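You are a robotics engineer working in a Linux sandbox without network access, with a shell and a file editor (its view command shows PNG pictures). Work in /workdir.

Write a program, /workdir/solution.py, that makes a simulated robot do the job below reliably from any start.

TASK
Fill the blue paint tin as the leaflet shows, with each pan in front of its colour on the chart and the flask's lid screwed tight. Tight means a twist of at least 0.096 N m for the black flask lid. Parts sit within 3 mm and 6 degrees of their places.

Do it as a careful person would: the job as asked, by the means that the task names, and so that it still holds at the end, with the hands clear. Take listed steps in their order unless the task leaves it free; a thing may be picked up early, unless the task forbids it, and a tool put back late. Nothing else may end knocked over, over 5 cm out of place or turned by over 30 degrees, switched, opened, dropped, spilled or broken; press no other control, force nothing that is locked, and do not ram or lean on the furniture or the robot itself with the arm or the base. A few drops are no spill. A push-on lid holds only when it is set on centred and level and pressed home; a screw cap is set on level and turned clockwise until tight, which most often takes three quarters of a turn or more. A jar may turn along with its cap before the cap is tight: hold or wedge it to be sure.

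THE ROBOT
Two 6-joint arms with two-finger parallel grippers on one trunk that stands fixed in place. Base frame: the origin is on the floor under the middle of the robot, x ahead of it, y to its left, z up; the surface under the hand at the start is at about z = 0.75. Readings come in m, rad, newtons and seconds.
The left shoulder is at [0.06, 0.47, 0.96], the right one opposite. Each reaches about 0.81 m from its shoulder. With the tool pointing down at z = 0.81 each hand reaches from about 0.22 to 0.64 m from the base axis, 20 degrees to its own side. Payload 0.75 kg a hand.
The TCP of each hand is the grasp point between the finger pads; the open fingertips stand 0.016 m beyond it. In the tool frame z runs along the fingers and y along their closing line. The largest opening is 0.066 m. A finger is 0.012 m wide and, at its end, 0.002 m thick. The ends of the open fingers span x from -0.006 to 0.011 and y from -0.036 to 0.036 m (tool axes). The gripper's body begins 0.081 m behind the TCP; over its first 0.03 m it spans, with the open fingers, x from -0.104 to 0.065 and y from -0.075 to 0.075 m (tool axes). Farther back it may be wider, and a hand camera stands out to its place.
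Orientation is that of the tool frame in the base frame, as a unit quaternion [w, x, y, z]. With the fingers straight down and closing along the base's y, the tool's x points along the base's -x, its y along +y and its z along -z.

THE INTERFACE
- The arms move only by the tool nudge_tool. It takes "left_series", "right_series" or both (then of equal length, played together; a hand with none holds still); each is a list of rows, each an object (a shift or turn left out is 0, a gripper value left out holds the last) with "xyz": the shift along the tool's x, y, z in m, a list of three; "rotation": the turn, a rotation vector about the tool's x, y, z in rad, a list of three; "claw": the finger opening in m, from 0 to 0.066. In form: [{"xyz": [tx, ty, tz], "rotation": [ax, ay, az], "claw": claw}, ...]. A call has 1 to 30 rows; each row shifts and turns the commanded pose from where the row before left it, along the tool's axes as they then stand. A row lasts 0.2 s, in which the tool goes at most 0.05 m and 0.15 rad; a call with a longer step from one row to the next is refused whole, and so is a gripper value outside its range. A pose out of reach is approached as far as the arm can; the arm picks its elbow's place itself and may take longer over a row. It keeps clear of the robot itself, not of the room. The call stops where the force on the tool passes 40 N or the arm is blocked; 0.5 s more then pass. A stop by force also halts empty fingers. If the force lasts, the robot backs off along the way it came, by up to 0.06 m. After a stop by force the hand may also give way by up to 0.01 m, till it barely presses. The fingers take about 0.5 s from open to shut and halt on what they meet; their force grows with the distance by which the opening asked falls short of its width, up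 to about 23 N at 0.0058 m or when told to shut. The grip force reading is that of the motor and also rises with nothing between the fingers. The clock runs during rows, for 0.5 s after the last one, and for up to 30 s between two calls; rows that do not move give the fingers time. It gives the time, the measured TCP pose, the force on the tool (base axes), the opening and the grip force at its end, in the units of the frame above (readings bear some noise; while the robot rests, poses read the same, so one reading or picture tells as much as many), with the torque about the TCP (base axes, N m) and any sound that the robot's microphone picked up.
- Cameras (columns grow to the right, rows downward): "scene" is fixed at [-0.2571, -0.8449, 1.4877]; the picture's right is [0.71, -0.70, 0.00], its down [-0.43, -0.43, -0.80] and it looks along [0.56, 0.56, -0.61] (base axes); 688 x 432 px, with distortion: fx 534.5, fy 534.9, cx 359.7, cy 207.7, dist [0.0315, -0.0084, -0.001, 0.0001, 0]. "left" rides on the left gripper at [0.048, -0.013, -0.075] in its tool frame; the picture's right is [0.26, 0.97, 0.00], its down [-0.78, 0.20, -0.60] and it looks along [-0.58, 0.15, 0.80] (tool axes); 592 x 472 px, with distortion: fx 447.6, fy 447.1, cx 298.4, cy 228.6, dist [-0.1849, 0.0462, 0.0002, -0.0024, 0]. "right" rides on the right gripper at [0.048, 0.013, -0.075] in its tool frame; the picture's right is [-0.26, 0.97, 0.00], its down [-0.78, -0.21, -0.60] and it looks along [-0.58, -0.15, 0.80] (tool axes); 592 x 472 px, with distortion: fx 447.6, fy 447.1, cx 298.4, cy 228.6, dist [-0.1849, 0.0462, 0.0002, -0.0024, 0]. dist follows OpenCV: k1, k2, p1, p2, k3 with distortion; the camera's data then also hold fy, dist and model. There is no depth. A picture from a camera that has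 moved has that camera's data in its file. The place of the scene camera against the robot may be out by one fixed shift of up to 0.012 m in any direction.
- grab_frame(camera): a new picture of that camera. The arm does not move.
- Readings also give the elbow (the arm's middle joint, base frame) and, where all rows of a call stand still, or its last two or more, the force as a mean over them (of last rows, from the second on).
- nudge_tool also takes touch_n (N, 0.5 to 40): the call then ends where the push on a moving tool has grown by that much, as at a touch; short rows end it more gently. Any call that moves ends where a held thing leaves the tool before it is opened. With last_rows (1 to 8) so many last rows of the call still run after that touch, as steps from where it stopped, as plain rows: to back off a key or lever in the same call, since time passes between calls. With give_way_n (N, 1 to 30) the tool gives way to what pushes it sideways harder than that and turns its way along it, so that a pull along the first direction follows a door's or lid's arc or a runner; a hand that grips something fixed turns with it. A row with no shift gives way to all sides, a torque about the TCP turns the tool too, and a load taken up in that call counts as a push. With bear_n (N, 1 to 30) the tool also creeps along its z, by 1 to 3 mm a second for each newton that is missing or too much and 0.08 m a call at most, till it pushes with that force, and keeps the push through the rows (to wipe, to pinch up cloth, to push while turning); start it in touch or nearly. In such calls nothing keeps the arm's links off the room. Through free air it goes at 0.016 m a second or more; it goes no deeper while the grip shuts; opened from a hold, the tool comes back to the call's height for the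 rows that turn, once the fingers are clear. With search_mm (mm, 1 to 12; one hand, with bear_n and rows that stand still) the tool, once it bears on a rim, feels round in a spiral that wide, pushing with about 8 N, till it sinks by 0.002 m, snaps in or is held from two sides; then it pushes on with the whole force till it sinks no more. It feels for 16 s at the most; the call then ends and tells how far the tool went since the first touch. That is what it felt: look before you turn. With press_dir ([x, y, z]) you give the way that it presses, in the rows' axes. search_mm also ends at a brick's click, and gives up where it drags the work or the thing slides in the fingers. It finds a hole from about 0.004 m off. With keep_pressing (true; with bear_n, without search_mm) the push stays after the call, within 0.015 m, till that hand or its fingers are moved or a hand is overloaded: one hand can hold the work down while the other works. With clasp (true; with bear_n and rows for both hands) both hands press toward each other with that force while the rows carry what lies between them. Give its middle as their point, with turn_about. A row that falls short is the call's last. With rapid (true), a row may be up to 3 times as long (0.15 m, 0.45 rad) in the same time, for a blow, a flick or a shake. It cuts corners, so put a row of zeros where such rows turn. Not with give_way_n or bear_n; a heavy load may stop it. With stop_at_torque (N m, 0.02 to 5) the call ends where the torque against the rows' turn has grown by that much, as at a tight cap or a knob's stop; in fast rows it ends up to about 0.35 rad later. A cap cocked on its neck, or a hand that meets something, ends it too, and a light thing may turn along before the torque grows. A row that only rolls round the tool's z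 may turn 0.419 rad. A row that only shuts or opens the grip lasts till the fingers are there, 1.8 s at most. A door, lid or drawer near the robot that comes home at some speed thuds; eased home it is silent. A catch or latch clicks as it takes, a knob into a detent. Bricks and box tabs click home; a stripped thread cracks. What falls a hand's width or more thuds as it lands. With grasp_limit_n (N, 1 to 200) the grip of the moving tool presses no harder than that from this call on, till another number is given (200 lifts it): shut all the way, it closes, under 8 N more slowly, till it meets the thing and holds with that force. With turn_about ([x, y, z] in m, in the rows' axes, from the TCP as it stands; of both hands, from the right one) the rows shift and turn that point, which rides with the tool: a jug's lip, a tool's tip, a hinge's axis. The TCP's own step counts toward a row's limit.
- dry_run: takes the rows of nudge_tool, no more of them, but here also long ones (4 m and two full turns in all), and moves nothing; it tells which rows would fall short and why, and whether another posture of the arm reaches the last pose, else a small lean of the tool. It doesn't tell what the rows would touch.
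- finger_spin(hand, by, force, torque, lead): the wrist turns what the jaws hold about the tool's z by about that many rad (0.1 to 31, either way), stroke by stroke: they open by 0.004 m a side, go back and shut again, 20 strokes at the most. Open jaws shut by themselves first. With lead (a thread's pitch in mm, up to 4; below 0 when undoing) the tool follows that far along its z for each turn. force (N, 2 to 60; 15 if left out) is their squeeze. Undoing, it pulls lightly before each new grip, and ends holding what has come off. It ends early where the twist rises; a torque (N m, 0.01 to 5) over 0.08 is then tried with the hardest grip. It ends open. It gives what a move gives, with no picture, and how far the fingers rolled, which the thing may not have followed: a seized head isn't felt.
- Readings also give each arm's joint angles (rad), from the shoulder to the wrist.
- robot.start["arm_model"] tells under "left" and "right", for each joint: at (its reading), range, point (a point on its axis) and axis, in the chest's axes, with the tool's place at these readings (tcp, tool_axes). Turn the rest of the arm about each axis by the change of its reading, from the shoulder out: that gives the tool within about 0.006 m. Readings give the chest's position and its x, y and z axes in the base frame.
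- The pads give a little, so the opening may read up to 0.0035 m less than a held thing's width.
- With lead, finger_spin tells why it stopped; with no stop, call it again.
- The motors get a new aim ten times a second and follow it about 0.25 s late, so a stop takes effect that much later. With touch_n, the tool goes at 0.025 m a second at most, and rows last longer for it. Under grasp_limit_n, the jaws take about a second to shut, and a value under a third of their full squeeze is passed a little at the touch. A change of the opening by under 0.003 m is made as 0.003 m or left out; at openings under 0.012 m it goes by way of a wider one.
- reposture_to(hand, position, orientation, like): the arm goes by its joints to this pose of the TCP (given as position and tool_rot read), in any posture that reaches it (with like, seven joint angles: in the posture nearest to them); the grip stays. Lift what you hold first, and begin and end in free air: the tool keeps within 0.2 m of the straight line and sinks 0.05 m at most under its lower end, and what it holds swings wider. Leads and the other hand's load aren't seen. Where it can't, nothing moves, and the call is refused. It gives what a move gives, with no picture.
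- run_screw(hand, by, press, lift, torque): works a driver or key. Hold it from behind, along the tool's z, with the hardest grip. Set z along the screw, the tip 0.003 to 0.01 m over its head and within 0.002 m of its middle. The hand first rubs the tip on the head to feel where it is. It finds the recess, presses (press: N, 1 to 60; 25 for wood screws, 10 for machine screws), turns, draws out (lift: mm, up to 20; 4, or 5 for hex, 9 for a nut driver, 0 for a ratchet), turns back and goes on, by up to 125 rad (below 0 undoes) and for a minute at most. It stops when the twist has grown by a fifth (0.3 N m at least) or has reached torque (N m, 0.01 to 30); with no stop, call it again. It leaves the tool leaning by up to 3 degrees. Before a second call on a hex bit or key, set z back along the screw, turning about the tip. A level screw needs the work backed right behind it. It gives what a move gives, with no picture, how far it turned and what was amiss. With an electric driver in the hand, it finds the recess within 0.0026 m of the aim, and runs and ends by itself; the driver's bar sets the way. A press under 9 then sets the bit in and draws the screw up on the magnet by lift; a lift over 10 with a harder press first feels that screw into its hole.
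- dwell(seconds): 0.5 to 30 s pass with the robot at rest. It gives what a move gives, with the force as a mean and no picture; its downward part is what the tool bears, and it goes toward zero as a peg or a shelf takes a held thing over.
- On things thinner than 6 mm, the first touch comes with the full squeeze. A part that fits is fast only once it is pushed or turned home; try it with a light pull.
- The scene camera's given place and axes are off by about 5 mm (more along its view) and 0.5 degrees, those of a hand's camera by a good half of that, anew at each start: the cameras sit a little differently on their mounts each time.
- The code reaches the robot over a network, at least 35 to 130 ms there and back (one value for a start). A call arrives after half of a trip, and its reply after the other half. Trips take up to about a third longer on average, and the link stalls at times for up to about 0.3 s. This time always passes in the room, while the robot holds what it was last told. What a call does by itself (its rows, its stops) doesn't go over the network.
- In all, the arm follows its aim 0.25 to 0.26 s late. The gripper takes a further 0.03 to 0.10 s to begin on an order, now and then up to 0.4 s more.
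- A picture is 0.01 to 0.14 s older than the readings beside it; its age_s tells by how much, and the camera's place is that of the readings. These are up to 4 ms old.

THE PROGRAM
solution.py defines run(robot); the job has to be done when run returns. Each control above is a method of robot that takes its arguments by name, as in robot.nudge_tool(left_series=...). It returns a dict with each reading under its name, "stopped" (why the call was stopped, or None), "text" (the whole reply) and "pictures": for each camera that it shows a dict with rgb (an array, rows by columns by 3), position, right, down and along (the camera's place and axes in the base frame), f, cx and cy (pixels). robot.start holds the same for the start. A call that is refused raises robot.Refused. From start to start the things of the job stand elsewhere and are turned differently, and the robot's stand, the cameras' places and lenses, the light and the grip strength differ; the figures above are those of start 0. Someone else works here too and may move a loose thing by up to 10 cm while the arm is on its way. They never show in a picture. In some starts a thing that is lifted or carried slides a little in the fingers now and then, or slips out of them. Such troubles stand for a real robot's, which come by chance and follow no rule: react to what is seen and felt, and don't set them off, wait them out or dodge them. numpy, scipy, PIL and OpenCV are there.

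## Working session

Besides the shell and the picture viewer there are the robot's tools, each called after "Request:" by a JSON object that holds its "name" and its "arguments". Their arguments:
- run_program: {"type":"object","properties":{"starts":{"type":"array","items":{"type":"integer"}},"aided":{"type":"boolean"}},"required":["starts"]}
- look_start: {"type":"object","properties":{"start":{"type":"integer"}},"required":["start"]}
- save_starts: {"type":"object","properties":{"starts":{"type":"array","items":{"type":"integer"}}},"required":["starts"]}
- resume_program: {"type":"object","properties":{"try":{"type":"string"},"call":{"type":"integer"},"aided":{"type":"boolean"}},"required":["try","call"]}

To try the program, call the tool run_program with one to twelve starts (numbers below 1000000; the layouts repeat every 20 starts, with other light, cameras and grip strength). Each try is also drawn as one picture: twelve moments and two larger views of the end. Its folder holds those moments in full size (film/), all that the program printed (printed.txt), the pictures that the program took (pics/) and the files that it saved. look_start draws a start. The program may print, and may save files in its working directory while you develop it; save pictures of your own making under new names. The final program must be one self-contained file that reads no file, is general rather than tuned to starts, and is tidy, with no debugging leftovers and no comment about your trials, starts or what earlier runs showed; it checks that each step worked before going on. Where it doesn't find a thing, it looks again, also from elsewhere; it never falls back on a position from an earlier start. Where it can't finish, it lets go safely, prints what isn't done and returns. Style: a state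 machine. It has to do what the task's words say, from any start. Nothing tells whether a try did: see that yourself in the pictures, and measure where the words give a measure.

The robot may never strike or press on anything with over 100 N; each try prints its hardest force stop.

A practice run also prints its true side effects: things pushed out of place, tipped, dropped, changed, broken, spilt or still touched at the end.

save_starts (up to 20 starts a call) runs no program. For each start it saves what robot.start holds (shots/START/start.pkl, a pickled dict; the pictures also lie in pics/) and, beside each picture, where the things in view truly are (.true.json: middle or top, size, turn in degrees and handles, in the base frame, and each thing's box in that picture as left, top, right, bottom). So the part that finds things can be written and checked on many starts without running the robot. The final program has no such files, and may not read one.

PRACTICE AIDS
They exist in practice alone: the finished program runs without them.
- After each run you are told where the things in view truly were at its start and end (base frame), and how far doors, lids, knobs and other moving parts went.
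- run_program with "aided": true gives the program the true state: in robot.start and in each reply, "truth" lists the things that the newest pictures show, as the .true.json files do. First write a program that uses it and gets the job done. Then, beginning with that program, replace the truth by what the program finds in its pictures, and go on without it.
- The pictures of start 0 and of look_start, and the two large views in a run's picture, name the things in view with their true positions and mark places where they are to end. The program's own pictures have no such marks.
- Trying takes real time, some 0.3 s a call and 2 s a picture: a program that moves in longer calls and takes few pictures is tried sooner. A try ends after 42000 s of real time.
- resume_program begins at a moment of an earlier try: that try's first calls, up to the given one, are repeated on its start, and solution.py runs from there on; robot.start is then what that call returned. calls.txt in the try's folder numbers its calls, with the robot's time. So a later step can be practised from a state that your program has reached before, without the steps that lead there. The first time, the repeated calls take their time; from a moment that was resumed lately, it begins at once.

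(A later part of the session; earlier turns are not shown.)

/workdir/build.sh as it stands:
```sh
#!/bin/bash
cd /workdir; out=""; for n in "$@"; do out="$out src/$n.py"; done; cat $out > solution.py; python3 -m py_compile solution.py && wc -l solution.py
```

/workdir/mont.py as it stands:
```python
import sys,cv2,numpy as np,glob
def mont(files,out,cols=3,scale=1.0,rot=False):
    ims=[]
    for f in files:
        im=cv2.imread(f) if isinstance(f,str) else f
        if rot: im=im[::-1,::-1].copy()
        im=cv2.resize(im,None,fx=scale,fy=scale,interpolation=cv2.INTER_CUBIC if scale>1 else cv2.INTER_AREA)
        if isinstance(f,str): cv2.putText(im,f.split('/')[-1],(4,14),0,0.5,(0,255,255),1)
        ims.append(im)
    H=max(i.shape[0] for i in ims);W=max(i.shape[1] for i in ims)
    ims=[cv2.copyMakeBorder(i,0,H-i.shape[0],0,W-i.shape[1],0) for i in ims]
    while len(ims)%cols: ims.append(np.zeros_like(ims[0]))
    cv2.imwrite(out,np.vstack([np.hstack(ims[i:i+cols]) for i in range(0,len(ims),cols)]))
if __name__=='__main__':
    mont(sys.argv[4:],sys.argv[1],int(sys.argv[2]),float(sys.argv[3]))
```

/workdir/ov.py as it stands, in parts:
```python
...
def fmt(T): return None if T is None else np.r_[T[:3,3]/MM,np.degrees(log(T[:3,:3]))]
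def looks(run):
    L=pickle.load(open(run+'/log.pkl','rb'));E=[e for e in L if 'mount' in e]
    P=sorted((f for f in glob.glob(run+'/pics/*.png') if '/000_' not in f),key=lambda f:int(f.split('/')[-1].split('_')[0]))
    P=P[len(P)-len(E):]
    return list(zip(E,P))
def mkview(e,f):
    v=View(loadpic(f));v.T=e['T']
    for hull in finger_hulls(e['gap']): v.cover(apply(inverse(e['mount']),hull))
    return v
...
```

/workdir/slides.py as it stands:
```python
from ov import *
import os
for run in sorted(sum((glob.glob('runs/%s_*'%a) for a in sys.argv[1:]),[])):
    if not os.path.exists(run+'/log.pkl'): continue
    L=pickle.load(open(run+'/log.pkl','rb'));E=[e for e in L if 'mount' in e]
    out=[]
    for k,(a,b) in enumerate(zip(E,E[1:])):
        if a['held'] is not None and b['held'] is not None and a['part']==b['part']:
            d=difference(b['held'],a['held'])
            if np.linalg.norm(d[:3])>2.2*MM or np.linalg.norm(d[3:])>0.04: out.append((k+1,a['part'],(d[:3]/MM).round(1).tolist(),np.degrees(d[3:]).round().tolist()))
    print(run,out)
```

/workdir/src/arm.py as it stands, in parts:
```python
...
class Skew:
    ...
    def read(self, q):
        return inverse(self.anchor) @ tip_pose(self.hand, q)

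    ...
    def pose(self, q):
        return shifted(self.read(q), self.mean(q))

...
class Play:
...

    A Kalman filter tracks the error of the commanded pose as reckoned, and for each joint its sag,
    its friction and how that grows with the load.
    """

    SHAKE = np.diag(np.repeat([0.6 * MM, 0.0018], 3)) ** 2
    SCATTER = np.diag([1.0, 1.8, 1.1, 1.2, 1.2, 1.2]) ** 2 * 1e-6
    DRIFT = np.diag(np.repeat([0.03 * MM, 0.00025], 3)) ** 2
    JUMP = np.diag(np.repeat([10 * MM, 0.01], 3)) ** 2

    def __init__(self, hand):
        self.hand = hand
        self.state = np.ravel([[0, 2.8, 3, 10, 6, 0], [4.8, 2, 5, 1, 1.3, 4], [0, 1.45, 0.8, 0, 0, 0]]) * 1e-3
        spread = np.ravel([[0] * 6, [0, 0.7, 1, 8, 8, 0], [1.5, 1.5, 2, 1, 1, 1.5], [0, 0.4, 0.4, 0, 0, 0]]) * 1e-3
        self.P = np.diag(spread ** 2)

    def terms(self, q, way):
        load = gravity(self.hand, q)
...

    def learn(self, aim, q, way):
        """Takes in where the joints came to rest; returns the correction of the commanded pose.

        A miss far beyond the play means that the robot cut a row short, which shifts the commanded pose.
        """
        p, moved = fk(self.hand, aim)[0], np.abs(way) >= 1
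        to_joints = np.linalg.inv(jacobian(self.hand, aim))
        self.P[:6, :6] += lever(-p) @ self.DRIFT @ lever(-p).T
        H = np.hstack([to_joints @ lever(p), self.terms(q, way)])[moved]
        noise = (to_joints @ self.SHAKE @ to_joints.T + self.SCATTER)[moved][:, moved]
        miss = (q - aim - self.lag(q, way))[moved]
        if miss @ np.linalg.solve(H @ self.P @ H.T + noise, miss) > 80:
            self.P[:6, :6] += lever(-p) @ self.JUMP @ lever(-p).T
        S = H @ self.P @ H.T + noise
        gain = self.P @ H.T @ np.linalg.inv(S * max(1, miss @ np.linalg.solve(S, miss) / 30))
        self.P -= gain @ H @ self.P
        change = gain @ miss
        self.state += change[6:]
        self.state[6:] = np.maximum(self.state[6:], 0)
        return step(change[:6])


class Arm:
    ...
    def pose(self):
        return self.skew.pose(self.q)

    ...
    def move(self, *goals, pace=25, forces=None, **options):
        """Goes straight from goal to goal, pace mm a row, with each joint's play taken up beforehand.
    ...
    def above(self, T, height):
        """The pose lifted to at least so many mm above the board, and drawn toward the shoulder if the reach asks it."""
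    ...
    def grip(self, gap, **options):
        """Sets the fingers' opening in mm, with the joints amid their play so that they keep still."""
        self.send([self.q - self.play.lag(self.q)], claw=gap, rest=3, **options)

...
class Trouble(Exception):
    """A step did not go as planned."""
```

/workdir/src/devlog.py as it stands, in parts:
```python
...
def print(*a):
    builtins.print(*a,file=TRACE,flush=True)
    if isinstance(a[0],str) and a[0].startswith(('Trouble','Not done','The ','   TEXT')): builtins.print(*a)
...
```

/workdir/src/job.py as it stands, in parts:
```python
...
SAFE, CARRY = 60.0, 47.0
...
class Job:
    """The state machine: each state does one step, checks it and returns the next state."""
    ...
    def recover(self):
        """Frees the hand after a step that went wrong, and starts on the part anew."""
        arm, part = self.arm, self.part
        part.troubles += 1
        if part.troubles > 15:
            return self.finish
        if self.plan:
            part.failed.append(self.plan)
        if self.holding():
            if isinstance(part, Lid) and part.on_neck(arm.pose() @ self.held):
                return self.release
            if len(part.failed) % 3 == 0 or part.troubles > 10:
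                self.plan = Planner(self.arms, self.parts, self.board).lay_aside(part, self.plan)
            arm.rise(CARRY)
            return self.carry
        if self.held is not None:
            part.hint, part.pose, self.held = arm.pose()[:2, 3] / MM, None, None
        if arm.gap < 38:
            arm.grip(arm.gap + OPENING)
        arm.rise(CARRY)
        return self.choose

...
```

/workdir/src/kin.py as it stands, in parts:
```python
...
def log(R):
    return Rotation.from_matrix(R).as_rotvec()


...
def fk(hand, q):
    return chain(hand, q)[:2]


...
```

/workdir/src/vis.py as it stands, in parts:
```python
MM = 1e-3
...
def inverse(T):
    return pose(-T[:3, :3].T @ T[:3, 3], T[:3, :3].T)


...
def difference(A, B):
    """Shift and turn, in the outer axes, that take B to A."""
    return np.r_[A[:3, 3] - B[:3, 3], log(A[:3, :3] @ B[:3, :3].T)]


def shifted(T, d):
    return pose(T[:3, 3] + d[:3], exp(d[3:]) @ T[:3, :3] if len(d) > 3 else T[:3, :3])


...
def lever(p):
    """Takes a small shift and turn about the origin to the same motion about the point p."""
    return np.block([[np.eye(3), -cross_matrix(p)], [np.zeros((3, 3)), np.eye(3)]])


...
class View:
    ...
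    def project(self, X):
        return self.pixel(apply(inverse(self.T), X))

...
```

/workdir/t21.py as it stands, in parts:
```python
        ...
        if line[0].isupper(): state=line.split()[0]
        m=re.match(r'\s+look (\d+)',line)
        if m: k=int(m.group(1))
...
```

```bash
cd /workdir && grep -l Trouble runs/024*/trace.txt; grep -n -B12 -A40 "Trouble: the left arm" runs/024_start27/trace.txt | cut -c1-170; grep -n -B10 -A8 "Trouble: the right" runs/024_start27/trace.txt | cut -c1-170;  grep -n -B8 -A14 "Trouble" runs/024_start34/trace.txt | cut -c1-170; python3 slides.py 024; for r in runs/024*; do grep twists $r/trace.txt | tail -1; done
```

```text
runs/024_start27/trace.txt
runs/024_start34/trace.txt
38-   look 11 left True [ 0.8  0.  -0.3  0.6 -1.1 -1.2] t 70.3
39-     fit yellow pan 1.0 [ -37.5 -135.6    0.2    0.1   -0.1   -0.4]
40-     seen [('blue pan', [-19, -166, -2])]
41-     move 10 [ 0.6  0.3 -0.6 -0.1 -1.   0.2] q3 1.01
42-   look 12 left True [ 0.4  0.8 -0.3 -0.2  1.4  0.4] t 72.5
43-     fit yellow pan 1.0 [ -37.5 -135.7    0.2   -0.2   -0.2   -0.3]
44-     move 10 [ 1.1  0.2  1.8 -2.9  0.3  0.4] q3 1.01
45-     move 10 [ 1.3  0.7  0.7 -1.8  1.8  1.2] q3 1.01
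46-     move 10 [ 1.4  0.6 -0.1 -2.2  1.9  1.4] q3 1.01
47-     gap 28.799999999999997 held [-0.   1.2 -0.1  0.5  0.   0. ]
48-CARRY yellow pan
49-   TEXT ['t: 81.8', "left joints allow a turn about the tool's z of: [1.92, -4.014]", 'stopped in row 14 (left hand): the held thing left the tool; the commanded pose 
50:Trouble: the left arm stopped: stopped in row 14 (left hand): the held thing left the tool; the commanded pose is now the measured one
51-RECOVER yellow pan
52-SEARCH yellow pan
53-   look 13 left True [ 0.3 -0.2 -0.1  0.3 -0.4  0.3] t 87.5
54-     seen [('yellow pan', [0, 35, 21]), ('purple pan', [-18, 228, -5]), ('teal pan', [44, 229, -6]), ('green pan', [-26, 159, -5])]
55-PLAN yellow pan left cost 1.7 tilt 15 final
56-PICK yellow pan
57-   look 14 left True [-0.4 -0.6  0.5 -1.5 -2.5  0.6] t 94.0
58-     fit yellow pan 1.0 [ -0.4  35.6  22.3   0.2  -0.1 -18.8]
59-     seen [('red pan', [41, -168, -1]), ('blue pan', [-20, -172, -3])]
60-     move 10 [-0.5  0.1 -0.8 -2.7  0.9 -6.1] q3 1.78
61-   look 15 left True [-0.4  0.2 -0.   0.8  0.4  0.8] t 97.2
62-     fit yellow pan 1.0 [ -0.4  35.6  22.3   0.2  -0.1 -18.8]
63-     move 10 [-1.1  1.4 -0.7  6.6  5.  -0.6] q3 1.78
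64-     move 10 [-0.1 -0.5 -0.1 -1.4  0.8 -1.6] q3 1.78
65-     gap 28.799999999999997 held [-0.   0.6  0.1  0.1  0.  -0. ]
66-CARRY yellow pan
67-   look 16 left True [ 0.7  0.   0.4 -0.4 -2.3  1.3] t 104.0
68-     fit yellow pan 1.0 [17.6 98.7 39.3 -7.6 -5.  -0.1]
69-     fit yellow pan 1.0 [17.6 98.8 39.4 -7.5 -5.  -0.1]
70-INSERT yellow pan
71-     move 8 [ 0.5 -0.6 -0.2  2.3  1.2  2.5] q3 2.09
72-   look 17 left True [-0.1 -0.   0.2 -0.1 -0.1 -0.8] t 105.7
73-     fit yellow pan 1.0 [17.  98.3 27.3 -7.8 -4.6 -0.2]
74-     fit yellow pan 1.0 [17.  98.3 27.3 -7.9 -4.6 -0.2]
75-     move 2 [ 0.6 -0.1  0.6  1.9 -0.7  4.3] q3 2.09
76-     move 1.5 [ 0.7 -1.4  2.4 -7.4 -1.7 -1.3] q3 2.09
77-   look 18 left True [ 0.7 -0.5 -0.1  0.1  0.3 -2.2] t 111.5
78-     fit yellow pan 1.0 [ 14.9 100.1  19.8  -7.3  -3.9  -0.6]
79-     fit yellow pan 1.0 [ 14.9 100.   19.7  -7.4  -3.9  -0.6]
80-RELEASE yellow pan
81-   look 19 left True [-0.   0.2  0.2 -0.  -0.2 -0.5] t 114.4
82-     fit yellow pan 1.0 [ 15.  100.4  17.2   0.2  -0.1   0. ]
83-PLAN orange pan left cost 0.0 tilt 0 final
84-PICK orange pan
85-   look 20 left False [0. 0. 0. 0. 0. 0.] t 121.3
86-     fit orange pan 1.0 [ 41.4 163.6  -0.1   0.1   0.2 172.9]
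87-     seen [('teal pan', [42, 225, -2]), ('green pan', [-27, 156, -1])]
88-     move 10 [ 0.4 -0.1  0.5 -1.5 -0.9 -2.5] q3 1.92
89-   look 21 left False [0. 0. 0. 0. 0. 0.] t 124.0
90-     fit orange pan 1.0 [ 41.6 163.7  -0.3  -0.3  -0.1 172.9]
244-RELEASE green pan
245-   look 55 left True [ 0.1  0.   0.2 -0.1 -0.1  0.7] t 262.0
246-     fit green pan 1.0 [ 15.  -36.1  16.5   0.8  -0.1   0. ]
247-PLAN brown pan right cost 0.2 tilt 5 final
248-PICK brown pan
249-   look 56 right True [ 1.4 -1.7 -0.6  1.9  1.6 -2.3] t 275.3
250-     fit brown pan 1.0 [  41.9 -226.6   -0.2   -0.    -0.1    6. ]
251-     seen [('flask lid', [126, -234, 0])]
252-     move 10 [ 4.9  4.2  3.   4.7 -6.3 -4.4] q3 1.51
253-     move 10 [ 4.5  2.7  1.5  1.2 -6.9 -2. ] q3 1.51
254:Trouble: the right hand is held back
255-RECOVER brown pan
256-     move 10 [ 2.4  3.1  0.9  4.1 -3.  -4.4] q3 1.48
257-PLAN brown pan right cost 2.0 tilt 15 final
258-PICK brown pan
259-   look 57 right False [0. 0. 0. 0. 0. 0.] t 288.2
260-     fit brown pan 1.0 [  40.9 -225.7   -0.7   -0.5    0.7 -174.1]
261-     seen [('flask lid', [125, -231, 0])]
262-     move 10 [ 3.8  3.9  0.4  8.5 -8.6 -4.8] q3 1.27
172-RELEASE purple pan
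173-   look 39 left True [ 0.1 -0.   0.2 -0.5 -0.2 -0.1] t 201.2
174-     fit purple pan 1.0 [14.9 32.2 17.1  0.3 -0.1  0.2]
175-PLAN blue pan right cost 8.2 tilt 5 [  -8. -152.    0.    0.    0.   90.]
176-PICK blue pan
177-   look 40 right True [ 1.1  0.2 -1.3 -5.1  1.   4.5] t 217.6
178-     fit blue pan 0.0 None
179-     seen []
180:Trouble: the blue pan is not where it was
181-RECOVER blue pan
182-SEARCH blue pan
183-   look 41 right True [ 0.3  0.8 -1.5  0.4 -1.1 -4.2] t 224.7
184-     seen [('brown pan', [46, -234, -1]), ('flask', [118, -177, -1]), ('flask lid', [114, -228, 1])]
185-   look 42 right True [-0.1 -0.4 -0.2  0.  -0.5 -1. ] t 227.5
186-     seen [('blue pan', [7, -238, 0]), ('brown pan', [45, -233, 0]), ('flask', [118, -177, -1]), ('flask lid', [113, -227, 2])]
187-PLAN blue pan right cost 11.2 tilt 5 final
188-PICK blue pan
189-   look 43 right True [ 1.1 -0.6 -1.4  1.1 -2.   2.2] t 232.3
190-     fit blue pan 1.0 [   7.4 -238.3    0.2   -0.2   -0.   -11.8]
191-     seen [('brown pan', [46, -233, 0]), ('flask lid', [113, -229, 1])]
192-     move 10 [-0.1  0.3 -0.8 -2.9  2.7  5.6] q3 2.02
193-   look 44 right True [ 0.6 -0.1  0.1  1.   0.2 -2.1] t 234.8
194-     fit blue pan 1.0 [   7.5 -237.9   -0.5   -0.4   -0.1  -11.8]
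runs/024_start20 []
runs/024_start22 []
runs/024_start26 [(8, 'yellow pan', [-0.1, -0.1, 2.9], [-0.0, -0.0, 0.0]), (77, 'flask', [0.9, -0.0, 2.8], [-0.0, -0.0, -0.0])]
runs/024_start27 []
runs/024_start28 []
runs/024_start29 []
runs/024_start30 []
runs/024_start31 []
runs/024_start32 []
runs/024_start33 []
runs/024_start34 []
runs/024_start35 []
     twists [15. 13. 13. 15. 18.  9.  9. 13. 13. 21. 21. 28. 49. 39.] 52 [  0.3 -92.4  32.1   0.1  -0.2 -37.3]
     twists [17. 11. 11. 17. 20. 15. 14. 16. 21. 27. 31. 30. 34. 33.] 52 [ -0.1 -92.2  30.8  -0.1  -0.2 -48.7]
     twists [15. 16. 15. 14. 16. 11. 16. 11. 21. 18. 24. 26. 33. 36.] 50 [  0.2 -92.   32.    0.1  -0.1 -43. ]
     twists [13. 11.  9. 15. 11. 14. 12. 16. 16. 16. 23. 27. 38. 44.] 54 [  0.9 -91.9  31.5   0.3  -0.5 -36.8]
     twists [ 4.  2.  7. 14.  9. 11. 13. 16. 12.  7.  6. 11. 26. 26.] 62 [  0.4 -92.5  32.5   0.1  -0.2 -28.9]
     twists [17. 12. 17. 15. 19.  9. 15. 15. 11. 30. 30. 31. 33. 39.] 54 [  0.2 -92.4  30.8  -0.2  -0.2 -38.2]
     twists [17. 10. 10. 11. 20. 22. 17. 18. 30. 25. 19. 30. 38. 47.] 70 [  1.1 -91.6  30.9   0.1  -0.3 -48.1]
     twists [15. 14. 11. 13. 12. 12. 15. 10.  9. 23. 24. 29. 55. 52.] 53 [  0.8 -92.   31.2   0.3  -0.4 -43.2]
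     twists [18. 20.  9.  6. 20.  8. 14. 14. 13. 35. 29. 24. 36. 40.] 57 [  0.2 -92.4  30.6   0.1  -0.  -42. ]
     twists [20. 11.  6. 13. 11. 10. 14. 15. 10. 10. 13. 26. 30. 35.] 51 [  0.3 -92.2  32.3   0.1  -0.2 -33.6]
     twists [18.  9. 14.  7. 22. 16. 20. 13. 11. 15. 30. 29. 34. 45.] 68 [  0.1 -91.7  31.6   0.2  -0.3 -37.5]
     twists [18. 16. 18. 20.  9. 14. 16.  9. 17. 16. 25. 25. 48. 47.] 60 [ -0.1 -93.3  31.7  -0.2  -0.3 -38. ]
```

```bash
cd /workdir && cat > t22.py <<'E'
from ov import *
np.set_printoptions(precision=4,suppress=True,linewidth=220)
L=pickle.load(open('runs/024_start27/log.pkl','rb'))
S=[e for e in L if 'r' in e]
i=[k for k,e in enumerate(S) if e['r']['stopped']][0]
for e in S[i-2:i+4]: print(e['h'],e['r']['t'],e['r']['right_position'],e['r']['right_joint angles'],e['r']['left_position'],e['r']['left_finger_gap'])
print(S[i]['r']['text'])
for e in S[i:]:
    if e['h']=='right' and 'E' in e and e['r']['t']<310: print(e['r']['t'],fmt(e['E']),difference(e['pose'],e['goal'])*1000)
E
python3 t22.py; sed -n 262,290p runs/024_start27/trace.txt
```

```text
left 76.4 [0.2443, -0.3849, 1.0935] [0.468, -0.489, 0.0, 1.925, -0.035, 1.737, 0.436] [0.3177, -0.0348, 0.7792] 0.0421
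left 77.9 [0.2443, -0.3849, 1.0935] [0.468, -0.489, 0.0, 1.925, -0.035, 1.737, 0.436] [0.3178, -0.0365, 0.7793] 0.0288
left 81.8 [0.2443, -0.3849, 1.0935] [0.468, -0.489, 0.0, 1.925, -0.035, 1.737, 0.436] [0.3645, 0.1934, 0.8259] 0.0
left 83.4 [0.2443, -0.3849, 1.0935] [0.468, -0.489, 0.0, 1.925, -0.035, 1.737, 0.436] [0.3644, 0.1934, 0.8259] 0.012
left 87.5 [0.2443, -0.3849, 1.0935] [0.468, -0.489, 0.0, 1.925, -0.035, 1.737, 0.436] [0.3368, 0.1886, 0.8895] 0.0658
left 94.0 [0.2443, -0.3849, 1.0935] [0.468, -0.489, 0.0, 1.925, -0.035, 1.737, 0.436] [0.3521, 0.1395, 0.8439] 0.0419
t: 81.8
left_position: [0.3645, 0.1934, 0.8259]
left_tool_rot: [0.09, 0.71, 0.697, -0.047]
left_ft_force: [-2.5, 2.5, -0.1]
left_wrist_torque: [-0.1, -0.06, -0.01]
left_finger_gap: 0.0
left_grip_force: 24.1
left_joint angles: [0.682, 0.337, 0.0, 1.972, 0.182, 0.672, -1.04]
left_elbow: [0.1809, 0.3719, 1.2231]
right_position: [0.2443, -0.3849, 1.0935]
right_tool_rot: [-0.006, -0.012, 1.0, -0.023]
right_ft_force: [1.0, -0.7, 1.8]
right_wrist_torque: [0.02, 0.07, 0.05]
right_finger_gap: 0.0398
right_grip_force: 0.1
right_joint angles: [0.468, -0.489, 0.0, 1.925, -0.035, 1.737, 0.436]
right_elbow: [-0.019, -0.51, 1.2528]
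left joints allow a turn about the tool's z of: [1.92, -4.014]
chest position: [0.0001, 0.0001, 0.96]
chest axes: [[1.0, 0.0, 0.0], [0.0, 1.0, 0.0], [0.0, 0.0, 1.0]]
stopped in row 14 (left hand): the held thing left the tool; the commanded pose is now the measured one
270.9 [ 0.2384  0.1916  0.136  -0.0017 -0.0198 -0.009 ] [-0.498   6.1458  1.7346  5.4794 -5.5802 -2.4676]
275.3 [ 0.7091  0.1027  0.0543 -0.0002 -0.0253  0.0055] [ 4.3702  2.4548  1.4044 -0.0629 -1.906  -2.4399]
277.8 [ 0.4879  0.28   -0.1033  0.0054 -0.0168 -0.0073] [ 4.8782  4.1975  2.9836  4.6913 -6.302  -4.4069]
279.0 [ 0.5389 -0.0885 -0.279  -0.0144 -0.0226  0.0103] [ 4.4912  2.6914  1.4692  1.1898 -6.8889 -2.0279]
280.6 [ 0.2857  0.7137  0.0841  0.0244 -0.0085 -0.0147] [ 2.3576  3.0979  0.914   4.1338 -3.0078 -4.3969]
288.2 [ 0.7613  0.2638 -0.1394  0.001  -0.0326 -0.0221] [ 3.521   2.5219  0.5404  3.1833 -8.0402 -3.3211]
290.6 [ 0.5512  0.4908 -0.1147  0.0163 -0.0236 -0.0164] [ 3.756   3.9324  0.4158  8.4758 -8.579  -4.7617]
291.8 [ 0.3118  0.2821  0.0623 -0.0016 -0.0086 -0.0127] [ 2.8367  3.2654 -0.0579  5.9922 -5.6573 -0.5884]
293.0 [ 0.1489  0.2034  0.1248 -0.001   0.0013 -0.0024] [ 2.331   2.7938  0.1343  3.8709 -2.3912  1.4156]
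294.7 [ 0.4251  0.9289  0.0574  0.0481 -0.0158 -0.0027] [ 2.6064  3.7115  1.8839 11.0757 -5.0925 -0.3252]
295.9 [ 0.1405 -0.1298 -0.0294 -0.0154 -0.0022  0.005 ] [ 2.3856  1.9162  1.9488  2.4023 -3.9996  1.1283]
297.1 [ 0.2888  0.4331 -0.0451  0.0153 -0.0109 -0.0127] [ 1.9638  2.5809  1.4451  6.5098 -4.3051 -2.7771]
307.0 [ 0.4325  0.2739 -0.2229 -0.0073 -0.0191 -0.0427] [ 1.9161  2.6413  1.261   2.4316 -4.1568 -4.3484]
308.7 [-0.106   0.0194 -0.0362 -0.0043  0.0098 -0.0106] [ 0.9849  1.1039  1.8554  2.8603 -1.5119 -1.0648]
309.9 [-0.008  -0.0612  0.0723 -0.0114  0.0032 -0.0079] [ 0.8783  0.3162  1.272  -1.9278 -1.624   0.0893]
     move 10 [ 3.8  3.9  0.4  8.5 -8.6 -4.8] q3 1.27
     move 10 [ 2.8  3.3 -0.1  6.  -5.7 -0.6] q3 1.27
     move 10 [ 2.3  2.8  0.1  3.9 -2.4  1.4] q3 1.27
   look 58 right False [0. 0. 0. 0. 0. 0.] t 293.0
     fit brown pan 1.0 [  41.2 -225.4   -0.5   -0.4    0.3 -174.1]
     move 10 [ 2.6  3.7  1.9 11.1 -5.1 -0.3] q3 1.28
     move 10 [ 2.4  1.9  1.9  2.4 -4.   1.1] q3 1.28
     move 10 [ 2.   2.6  1.4  6.5 -4.3 -2.8] q3 1.28
     gap 28.799999999999997 held [ 0.   2.4 -1.6  0.3 -0.   0. ]
CARRY brown pan
   look 59 right True [-0.  -0.7  0.7 -0.3  3.5 -1.4] t 307.0
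     fit brown pan 1.0 [ 18.6 -54.   40.8   7.7  -4.8   0. ]
     fit brown pan 1.0 [ 18.5 -55.2  41.7   6.8  -4.8  -0. ]
INSERT brown pan
     move 8 [ 1.   1.1  1.9  2.9 -1.5 -1.1] q3 1.24
     move 8 [ 0.9  0.3  1.3 -1.9 -1.6  0.1] q3 1.24
     move 8 [0.2 1.3 1.5 2.7 0.9 0.5] q3 1.24
   look 60 right True [ 0.1  0.3  0.1  0.2  0.  -0.4] t 311.1
     fit brown pan 1.0 [ 16.8 -55.5  28.8   7.7  -4.6   0.3]
     fit brown pan 1.0 [ 16.7 -56.   29.1   7.3  -4.6   0.3]
     move 2 [ 1.1  1.6  1.3 -2.3 -1.  -1.1] q3 1.24
     move 2 [ 2.7  1.6  2.   3.9 -6.2 -0. ] q3 1.25
     move 1.5 [ 2.1  2.2  2.2  3.2 -3.2 -0.5] q3 1.23
   look 61 right True [-0.3  0.1 -0.2 -0.5  0.2  0.9] t 318.7
     fit brown pan 1.0 [ 15.2 -57.6  19.3   6.8  -3.7   0.8]
     fit brown pan 1.0 [ 15.1 -57.8  19.4   6.6  -3.7   0.8]
RELEASE brown pan
   look 62 right True [ 0.7 -0.4 -0.   0.3 -0.1 -1.2] t 321.6
     fit brown pan 1.0 [ 15.  -58.1  17.2  -0.7  -0.2  -0.7]
```

```bash
cd /workdir && cat >> t22.py <<'E'
print('---')
np.set_printoptions(precision=1)
last=[e for e in S[:i] if e['h']=='right'][-1]
for e in [e for e in S[:i] if e['h']=='right' and 'E' in e][-8:]: print('before',e['r']['t'],difference(e['pose'],e['goal'])*1000)
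cmd=last['E']@pose(*fk('right',last['aims'][-1]));meas=pose(*fk('right',last['q']))
D=meas@inverse(cmd);A=np.eye(4)
for e in S[i:]:
    if e['h']=='right' and 'E' in e:
        A=e['E']@A;T=pose(*fk('right',e['q']))
        if 305<e['r']['t']<420: print(e['r']['t'],'learnt',difference(A@T,T)*1000,'if reset',difference(D@T,T)*1000)
E
python3 t22.py | sed -n '/---/,$p'
```

```text
---
before 34.0 [ 1.  -0.4  0.6 -4.5 -0.7  0.1]
before 41.3 [ 0.3 -0.6 -0.2  1.3 -1.8 -4. ]
before 43.6 [ 0.2  0.8 -0.2 -0.2  1.   1.7]
before 45.2 [ 0.   0.6  0.5 -0.4  0.6 -2.3]
before 50.3 [-3.  -2.6 -1.3 -9.8  9.1  1.3]
before 52.5 [ 1.2  0.1  2.1  4.1 -6.6 -2.4]
before 57.0 [ 0.  -0.3 -3.  -6.7  3.2  1.8]
before 63.7 [ 0.7  2.5  1.1  0.9 -1.7 -3.6]
307.0 learnt [ 2.5  2.2  0.9  1.2 -3.6 -2.1] if reset [-0.4  1.3 -6.4 -4.9  9.7 -3.1]
308.7 learnt [ 2.6  2.2  0.8  1.1 -3.4 -2.3] if reset [-0.5  1.2 -6.4 -4.9  9.7 -3.1]
309.9 learnt [ 2.6  2.3  0.9  0.9 -3.3 -2.5] if reset [-0.5  1.2 -6.4 -4.9  9.7 -3.1]
311.1 learnt [ 2.6  2.3  0.8  0.9 -2.9 -2.5] if reset [-0.5  1.2 -6.4 -4.9  9.7 -3.1]
321.6 learnt [ 2.6  2.4  0.9  0.9 -2.5 -2.3] if reset [-0.4  1.3 -6.4 -4.9  9.7 -3.1]
328.5 learnt [ 1.1  2.3  0.   1.1 -2.4 -2.2] if reset [ 1.   3.  -3.2 -4.9  9.7 -3.1]
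365.1 learnt [ 2.   2.4  0.4  0.9 -2.  -2.4] if reset [ 1.9  3.  -4.7 -4.9  9.7 -3.1]
369.0 learnt [ 2.6  1.9  0.7  0.8 -1.9 -2.8] if reset [-0.6  1.  -6.9 -4.9  9.7 -3.1]
370.9 learnt [ 2.8  2.   0.7  0.9 -2.1 -2.6] if reset [-0.9  0.9 -6.9 -4.9  9.7 -3.1]
372.6 learnt [ 2.9  2.1  0.7  1.1 -2.2 -2.5] if reset [-1.   0.8 -6.9 -4.9  9.7 -3.1]
373.8 learnt [ 3.   2.2  0.7  1.3 -2.4 -2.4] if reset [-1.   0.8 -6.9 -4.9  9.7 -3.1]
375.1 learnt [ 3.   2.2  0.7  0.8 -2.4 -2.4] if reset [-1.   0.8 -6.9 -4.9  9.7 -3.1]
381.6 learnt [ 3.2  2.6  0.5  0.9 -2.8 -3. ] if reset [-0.4  1.3 -6.1 -4.9  9.7 -3.1]
383.5 learnt [ 3.2  2.6  0.6  0.6 -3.  -2.9] if reset [-0.6  1.3 -6.1 -4.9  9.7 -3.1]
394.9 learnt [ 3.3  2.6  0.7  0.5 -2.9 -2.8] if reset [-0.5  1.3 -6.1 -4.9  9.7 -3.1]
399.0 learnt [ 3.   2.3  1.   0.5 -2.6 -2.6] if reset [-0.9  0.9 -6.7 -4.9  9.7 -3.1]
400.9 learnt [ 3.1  2.5  1.1  0.8 -2.8 -2.4] if reset [-1.2  0.8 -6.7 -4.9  9.7 -3.1]
402.5 learnt [ 3.3  2.6  1.1  0.7 -2.6 -2.1] if reset [-1.3  0.7 -6.7 -4.9  9.7 -3.1]
403.8 learnt [ 3.4  2.7  1.2  0.6 -2.6 -1.9] if reset [-1.3  0.7 -6.7 -4.9  9.7 -3.1]
405.0 learnt [ 3.4  2.7  1.1  0.6 -2.9 -1.7] if reset [-1.3  0.7 -6.7 -4.9  9.7 -3.1]
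409.6 learnt [ 3.4  3.   0.8  0.5 -2.8 -1.8] if reset [-0.4  1.3 -6.2 -4.9  9.7 -3.1]
411.2 learnt [ 3.4  3.1  0.8  0.7 -3.4 -2.1] if reset [-0.4  1.3 -6.1 -4.9  9.7 -3.1]
```

```bash
cd /workdir && python3 - <<'E'
s=open('src/arm.py').read()
old='''    def learn(self, aim, q, way):'''
new='''    def doubt(self, q, spread):
        """Allows for a shift of the commanded pose by about so many mm."""
        B = lever(-fk(self.hand, q)[0]) * spread * MM
        self.P[:6, :6] += B @ B.T

    def learn(self, aim, q, way):'''
assert s.count(old)==1
s=s.replace(old,new)
s=s.replace("            self.P[:6, :6] += lever(-p) @ self.JUMP @ lever(-p).T\n","            self.doubt(aim, 10)\n")
s=s.replace("    JUMP = np.diag(np.repeat([10 * MM, 0.01], 3)) ** 2\n","")
open('src/arm.py','w').write(s)
s=open('src/job.py').read()
old='''        if self.plan:
            part.failed.append(self.plan)
'''
new=old+'''        for each in self.arms:
            each.play.doubt(each.q, 3)
'''
assert s.count(old)==1
s=s.replace(old,new)
open('src/job.py','w').write(s)
E
cat > src/exp11.py <<'E'


_carry=Job.carry;_search=Job.search;DROPPED=set();RNG=[None]
def carry(self):
    arm,part,plan=self.arm,self.part,self.plan
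    if RNG[0] is None: RNG[0]=np.random.default_rng(int(abs(self.robot.start['left_position'][0])*1e4))
    if plan.final and part.name not in DROPPED and RNG[0].random()<0.6:
        DROPPED.add(part.name);f=RNG[0].uniform(0.3,1.0);under=-part.box[0,2]/MM
        a=arm.above(arm.pose(),CARRY+under+part.grip_z);b=arm.above(plan.goal@inverse(self.held),CARRY+under+part.grip_z)
        T=shifted(b,difference(a,b)*np.r_[[1-f]*3,0,0,0])
        arm.move(a,T);print('Trouble: TEST DROP',part.name,fmt(arm.pose()@self.held))
        arm.grip(arm.gap+8);arm.grip(0)
        raise Trouble('dropped')
    DROPPED.add(part.name) if plan.final else None
    return _carry(self)
Job.carry=carry
def search(self):
    r=_search(self)
    if r==self.finish:
        self.parts.remove(self.part);return self.choose
    return r
Job.search=search
E
./build.sh kin vis model arm find plan job devlog exp11
```

```text
1735 solution.py
```

Request:
{"name": "run_program", "arguments": {"starts": [0,2,7,9]}}

```text
start 0: the program ran to its end; ended at 1256 s after 677 calls; force stops 0; side effects: none; picture: runs/025_start0/film.png
truly, at the start (base frame, m): yellow paint pan middle [0.34, -0.23, 0.762], turned -65.0 degrees; orange paint pan middle [0.393, 0.165, 0.762], turned -97.0 degrees; red paint pan middle [0.393, -0.165, 0.762], turned -87.0 degrees; purple paint pan middle [0.333, 0.225, 0.762], turned -90.0 degrees; blue paint pan middle [0.333, -0.165, 0.762], turned -94.0 degrees; teal paint pan middle [0.393, 0.225, 0.762], turned -82.0 degrees; green paint pan middle [0.333, 0.165, 0.762], turned -92.0 degrees; brown paint pan middle [0.393, -0.225, 0.762], turned -84.0 degrees; red travel brush middle [0.467, 0.208, 0.77], turned -33.0 degrees; square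 water flask middle [0.467, -0.175, 0.774], turned -90.0 degrees; black flask lid middle [0.448, -0.236, 0.763], turned -95.0 degrees; blue paint tin middle [0.352, 0.0, 0.769], turned -90.0 degrees; paint parts board middle [0.405, 0.0, 0.761], turned -90.0 degrees; paint tin lid middle [0.456, 0.0, 0.762], turned to 180.0 degrees (shut 0.0, open 180.0); eraser middle [0.6, -0.275, 0.756], turned -65.0 degrees; watercolour block middle [0.64, -0.115, 0.754], turned -90.0 degrees
truly, at the end (base frame, m): orange paint pan middle [0.367, 0.081, 0.779], turned 90.0 degrees; red paint pan middle [0.384, -0.089, 0.775], turned 76.0 degrees; blue paint pan middle [0.352, -0.082, 0.766], turned -96.0 degrees; teal paint pan middle [0.366, -0.009, 0.779], turned -90.0 degrees; green paint pan middle [0.367, -0.031, 0.779], turned -89.0 degrees; brown paint pan middle [0.367, -0.054, 0.779], turned -90.0 degrees; red travel brush middle [0.327, 0.034, 0.78], turned -178.0 degrees; square water flask middle [0.314, -0.148, 0.774], turned 0.0 degrees; black flask lid middle [0.448, -0.235, 0.763], turned -95.0 degrees; paint tin leaflet middle [0.406, -0.578, 0.883], turned -92.0 degrees
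truly, parts that move: paint tin lid turns from 0 (shut) to 180 (open) degrees: 180 at the start, 180 to 180 on the way, 180 at the end
Trouble: TEST DROP red pan [ 22.6 -51.2  48.3   0.1   0.    0.1]
Trouble: dropped
Trouble: the red pan is not where it was
The red pan was not found.
Trouble: TEST DROP purple pan [ 4.  93.2 45.2  0.  -0.1  0.3]
Trouble: dropped
The purple pan was not found.
Trouble: TEST DROP blue pan [  -8.4 -100.6   45.2    0.    -0.2    0. ]
Trouble: dropped
Trouble: the blue pan is not where it was
The blue pan was not found.
Trouble: TEST DROP brown pan [ 17.  -66.5  49.4   0.   -0.    0.3]
Trouble: dropped
Trouble: TEST DROP flask [  57.7 -134.    45.8    0.     0.     0.3]
Trouble: dropped
Trouble: the right hand is held back
Trouble: the right hand is held back
Trouble: the right hand is held back
Trouble: the right hand is held back
Trouble: the right hand is held back
Trouble: the right hand is held back
Trouble: the right hand is held back
Trouble: the right hand is held back
Trouble: the flask does not go in
Trouble: the flask does not go in
Not done: the flask.
Not done: the flask lid.

start 2: the program ran to its end; ended at 871 s after 393 calls; force stops 0; side effects: none; picture: runs/025_start2/film.png
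truly, at the start (base frame, m): yellow paint pan middle [0.383, -0.175, 0.762], turned -85.0 degrees; orange paint pan middle [0.443, 0.215, 0.762], turned -97.0 degrees; red paint pan middle [0.443, -0.115, 0.762], turned -87.0 degrees; purple paint pan middle [0.383, 0.275, 0.762], turned -90.0 degrees; blue paint pan middle [0.383, -0.115, 0.762], turned -94.0 degrees; teal paint pan middle [0.443, 0.275, 0.762], turned -82.0 degrees; green paint pan middle [0.368, 0.197, 0.762], turned 58.0 degrees; brown paint pan middle [0.443, -0.175, 0.762], turned -84.0 degrees; red travel brush middle [0.517, 0.258, 0.77], turned -32.0 degrees; square water flask middle [0.517, -0.125, 0.774], turned -90.0 degrees; black flask lid middle [0.517, -0.195, 0.763], turned -90.0 degrees; blue paint tin middle [0.402, 0.05, 0.769], turned -90.0 degrees; paint parts board middle [0.455, 0.05, 0.761], turned -90.0 degrees; paint tin lid middle [0.506, 0.05, 0.762], turned to 180.0 degrees (shut 0.0, open 180.0); paint rag middle [0.683, 0.122, 0.759], its own corners [[0.762, 0.178, 0.754], [0.776, 0.094, 0.753], [0.624, 0.027, 0.753], [0.599, 0.191, 0.754]], 80% lying open
truly, at the end (base frame, m): yellow paint pan middle [0.39, 0.067, 0.775], turned -91.0 degrees; orange paint pan middle [0.417, 0.131, 0.783], turned 93.0 degrees; red paint pan middle [0.443, -0.115, 0.762], turned -87.0 degrees; purple paint pan middle [0.383, 0.275, 0.762], turned -90.0 degrees; blue paint pan middle [0.383, -0.115, 0.762], turned -94.0 degrees; teal paint pan middle [0.443, 0.275, 0.762], turned -82.0 degrees; green paint pan middle [0.368, 0.197, 0.762], turned 58.0 degrees; brown paint pan middle [0.443, -0.175, 0.762], turned -84.0 degrees; red travel brush middle [0.517, 0.258, 0.77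], turned -33.0 degrees; square water flask middle [0.517, -0.125, 0.774], turned -90.0 degrees; black flask lid middle [0.517, -0.195, 0.763], turned -90.0 degrees; paint tin leaflet middle [0.473, -0.512, 0.883], turned -93.0 degrees
truly, parts that move: paint tin lid turns from 0 (shut) to 180 (open) degrees: 180 at the start, 180 to 180 on the way, 180 at the end
Trouble: TEST DROP yellow pan [-3.1 14.6 47.6  0.1 -0.   0. ]
Trouble: dropped
The yellow pan was not found.
Trouble: TEST DROP orange pan [16.8 80.6 48.2 -0.1 -0.3  0.1]
Trouble: dropped
Trouble: the orange pan is not where it was
Trouble: the orange pan is not where it was
Trouble: the orange pan is not where it was
Trouble: the orange pan is not where it was
Trouble: the orange pan is not where it was
Trouble: the orange pan is not where it was
Trouble: the orange pan is not where it was
Trouble: the orange pan is not where it was
Trouble: the orange pan is not where it was
Trouble: the orange pan is not where it was
Not done: the orange pan.
Not done: the red pan.
Not done: the purple pan.
Not done: the blue pan.
Not done: the teal pan.
Not done: the green pan.
Not done: the brown pan.
Not done: the brush.
Not done: the flask.
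Not done: the flask lid.

start 7: the program ran to its end; ended at 1193 s after 591 calls; force stops 0; side effects: none; picture: runs/025_start7/film.png
truly, at the start (base frame, m): yellow paint pan middle [0.336, -0.141, 0.762], turned 139.0 degrees; orange paint pan middle [0.393, 0.265, 0.762], turned -97.0 degrees; red paint pan middle [0.393, -0.065, 0.762], turned -87.0 degrees; purple paint pan middle [0.333, 0.325, 0.762], turned -90.0 degrees; blue paint pan middle [0.333, -0.065, 0.762], turned -94.0 degrees; teal paint pan middle [0.393, 0.325, 0.762], turned -82.0 degrees; green paint pan middle [0.325, 0.257, 0.762], turned -43.0 degrees; brown paint pan middle [0.393, -0.125, 0.762], turned -84.0 degrees; red travel brush middle [0.467, 0.308, 0.77], turned -33.0 degrees; square water flask middle [0.467, -0.075, 0.774], turned -90.0 degrees; black flask lid middle [0.478, -0.132, 0.763], turned -12.0 degrees; blue paint tin middle [0.352, 0.1, 0.769], turned -90.0 degrees; paint parts board middle [0.405, 0.1, 0.761], turned -90.0 degrees; paint tin lid middle [0.456, 0.1, 0.762], turned to 180.0 degrees (shut 0.0, open 180.0); paint rag middle [0.633, 0.172, 0.759], its own corners [[0.712, 0.228, 0.754], [0.726, 0.144, 0.753], [0.574, 0.077, 0.753], [0.549, 0.241, 0.754]], 80% lying open
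truly, at the end (base frame, m): yellow paint pan middle [0.365, 0.202, 0.779], turned 90.0 degrees; orange paint pan middle [0.365, 0.18, 0.779], turned 90.0 degrees; red paint pan middle [0.365, 0.157, 0.779], turned -90.0 degrees; purple paint pan middle [0.365, 0.134, 0.779], turned 90.0 degrees; blue paint pan middle [0.365, 0.112, 0.779], turned -90.0 degrees; teal paint pan middle [0.378, 0.292, 0.762], turned 93.0 degrees; green paint pan middle [0.361, 0.088, 0.785], turned -180.0 degrees; brown paint pan middle [0.365, 0.044, 0.779], turned -90.0 degrees; red travel brush middle [0.325, 0.131, 0.78], turned -178.0 degrees; square water flask middle [0.348, 0.014, 0.785], turned 37.0 degrees; black flask lid middle [0.384, -0.001, 0.781], turned -26.0 degrees; paint tin leaflet middle [0.435, -0.487, 0.883], turned -86.0 degrees
truly, parts that move: paint tin lid turns from 0 (shut) to 180 (open) degrees: 180 at the start, 180 to 180 on the way, 180 at the end
Trouble: TEST DROP purple pan [ -6.7 166.   46.7  -0.1   0.   -0.2]
Trouble: dropped
Trouble: TEST DROP blue pan [13.6 -3.8 45.2 -0.1  0.   0.3]
Trouble: dropped
Trouble: TEST DROP teal pan [ 29.  114.8  46.3   0.2   0.3   0.2]
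Trouble: dropped
The teal pan was not found.
Trouble: TEST DROP green pan [ 7.1  4.5 48.5  0.   0.1 -0.1]
Trouble: dropped
The green pan was not found.
Trouble: TEST DROP flask [ -0.9 -95.7  44.4  -0.4   0.3   0. ]
Trouble: dropped
The flask was not found.
Trouble: TEST DROP flask lid [  19.4 -113.5   48.7    0.3   -0.1  -29.9]
Trouble: dropped
The flask lid was not found.

start 9: the program ran to its end; ended at 1100 s after 565 calls; force stops 0; side effects: none; picture: runs/025_start9/film.png
truly, at the start (base frame, m): yellow paint pan middle [0.283, -0.125, 0.762], turned -85.0 degrees; orange paint pan middle [0.353, 0.27, 0.762], turned -32.0 degrees; red paint pan middle [0.343, -0.065, 0.762], turned -87.0 degrees; purple paint pan middle [0.283, 0.325, 0.762], turned -90.0 degrees; blue paint pan middle [0.283, -0.065, 0.762], turned -94.0 degrees; teal paint pan middle [0.343, 0.325, 0.762], turned -82.0 degrees; green paint pan middle [0.283, 0.265, 0.762], turned -92.0 degrees; brown paint pan middle [0.352, -0.144, 0.762], turned -150.0 degrees; red travel brush middle [0.417, 0.308, 0.77], turned -33.0 degrees; square water flask middle [0.417, -0.075, 0.774], turned -90.0 degrees; black flask lid middle [0.417, -0.145, 0.763], turned -90.0 degrees; eraser middle [0.55, -0.175, 0.756], turned -65.0 degrees; paint tin lid middle [0.406, 0.1, 0.762], turned to 180.0 degrees (shut 0.0, open 180.0); blue paint tin middle [0.302, 0.1, 0.769], turned -90.0 degrees; paint parts board middle [0.355, 0.1, 0.761], turned -90.0 degrees; watercolour block middle [0.59, -0.015, 0.754], turned -90.0 degrees
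truly, at the end (base frame, m): yellow paint pan middle [0.317, 0.2, 0.779], turned -90.0 degrees; orange paint pan middle [0.317, 0.178, 0.779], turned -90.0 degrees; red paint pan middle [0.317, 0.155, 0.779], turned -90.0 degrees; purple paint pan middle [0.317, 0.133, 0.779], turned -90.0 degrees; blue paint pan middle [0.3, 0.006, 0.766], turned 179.0 degrees; teal paint pan middle [0.317, 0.087, 0.779], turned -90.0 degrees; green paint pan middle [0.317, 0.065, 0.779], turned -91.0 degrees; brown paint pan middle [0.328, -0.039, 0.762], turned 90.0 degrees; red travel brush middle [0.417, 0.308, 0.77], turned -34.0 degrees; square water flask middle [0.417, -0.075, 0.774], turned -90.0 degrees; black flask lid middle [0.417, -0.145, 0.763], turned -90.0 degrees; paint tin leaflet middle [0.395, -0.456, 0.883], turned -81.0 degrees
truly, parts that move: paint tin lid turns from 0 (shut) to 180 (open) degrees: 180 at the start, 180 to 180 on the way, 180 at the end
Trouble: TEST DROP yellow pan [ 4.   4.8 43.4  0.1  0.1  0.2]
Trouble: dropped
Trouble: TEST DROP purple pan [ -5.9 152.7  45.5  -0.   -0.   -0.3]
Trouble: dropped
Trouble: TEST DROP blue pan [  9.3 -29.8  44.   -0.2   0.1   0.1]
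Trouble: dropped
The blue pan was not found.
Trouble: TEST DROP green pan [ 9.9  5.4 41.8  0.3  0.2  0.2]
Trouble: dropped
Trouble: the left hand is held back
Trouble: the left hand is held back
Trouble: the right hand is held back
Trouble: the right hand is held back
Trouble: the right hand is held back
Trouble: TEST DROP brown pan [  26.1 -119.5   45.6   -0.1    0.2   -0.2]
Trouble: dropped
Trouble: the brown pan is not where it was
Trouble: the brown pan is not where it was
Trouble: the brown pan is not where it was
Trouble: the brown pan is not where it was
Trouble: the brown pan is not where it was
Trouble: the brown pan is not where it was
Trouble: the brown pan is not where it was
Trouble: the brown pan is not where it was
Trouble: the brown pan is not where it was
Trouble: the brown pan is not where it was
Not done: the brown pan.
Not done: the brush.
Not done: the flask.
Not done: the flask lid.
```

```bash
cd /workdir && cat > t23.py <<'E'
from ov import *
import re
ims=[];CASES=[]
for r in (0,2,7,9):
    run=f'runs/025_start{r}';LK=looks(run);pend=None
    for line in open(run+'/trace.txt'):
        m=re.match(r'Trouble: TEST DROP (.*?) \[(.*)\]',line)
        if m: pend=(m.group(1),np.array(m.group(2).split(),float))
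        m=re.match(r'\s+look (\d+)',line)
        if m and pend:
            k=int(m.group(1));e,f=LK[k-1];v=mkview(e,f);uv=v.project(np.r_[pend[1][:2],15]*MM)
            im=cv2.imread(f);im=cv2.getRectSubPix(im,(250,200),(float(uv[0]),float(uv[1])));im=cv2.resize(im,None,fx=1.25,fy=1.25,interpolation=cv2.INTER_CUBIC)
            cv2.putText(im,f'{r} {k} {pend[0]}',(3,16),0,0.55,(0,255,255),2);ims.append(im);CASES.append((r,k,pend[0]));pend=None
mont(ims,'v/c.png',5);print(CASES)
E
python3 t23.py
```

```text
[(0, 20, 'red pan'), (0, 56, 'purple pan'), (0, 88, 'blue pan'), (0, 161, 'brown pan'), (0, 175, 'flask'), (2, 13, 'yellow pan'), (2, 45, 'orange pan'), (7, 31, 'purple pan'), (7, 45, 'blue pan'), (7, 54, 'teal pan'), (7, 86, 'green pan'), (7, 129, 'flask'), (7, 161, 'flask lid'), (9, 11, 'yellow pan'), (9, 33, 'purple pan'), (9, 42, 'blue pan'), (9, 80, 'green pan'), (9, 104, 'brown pan')]
```

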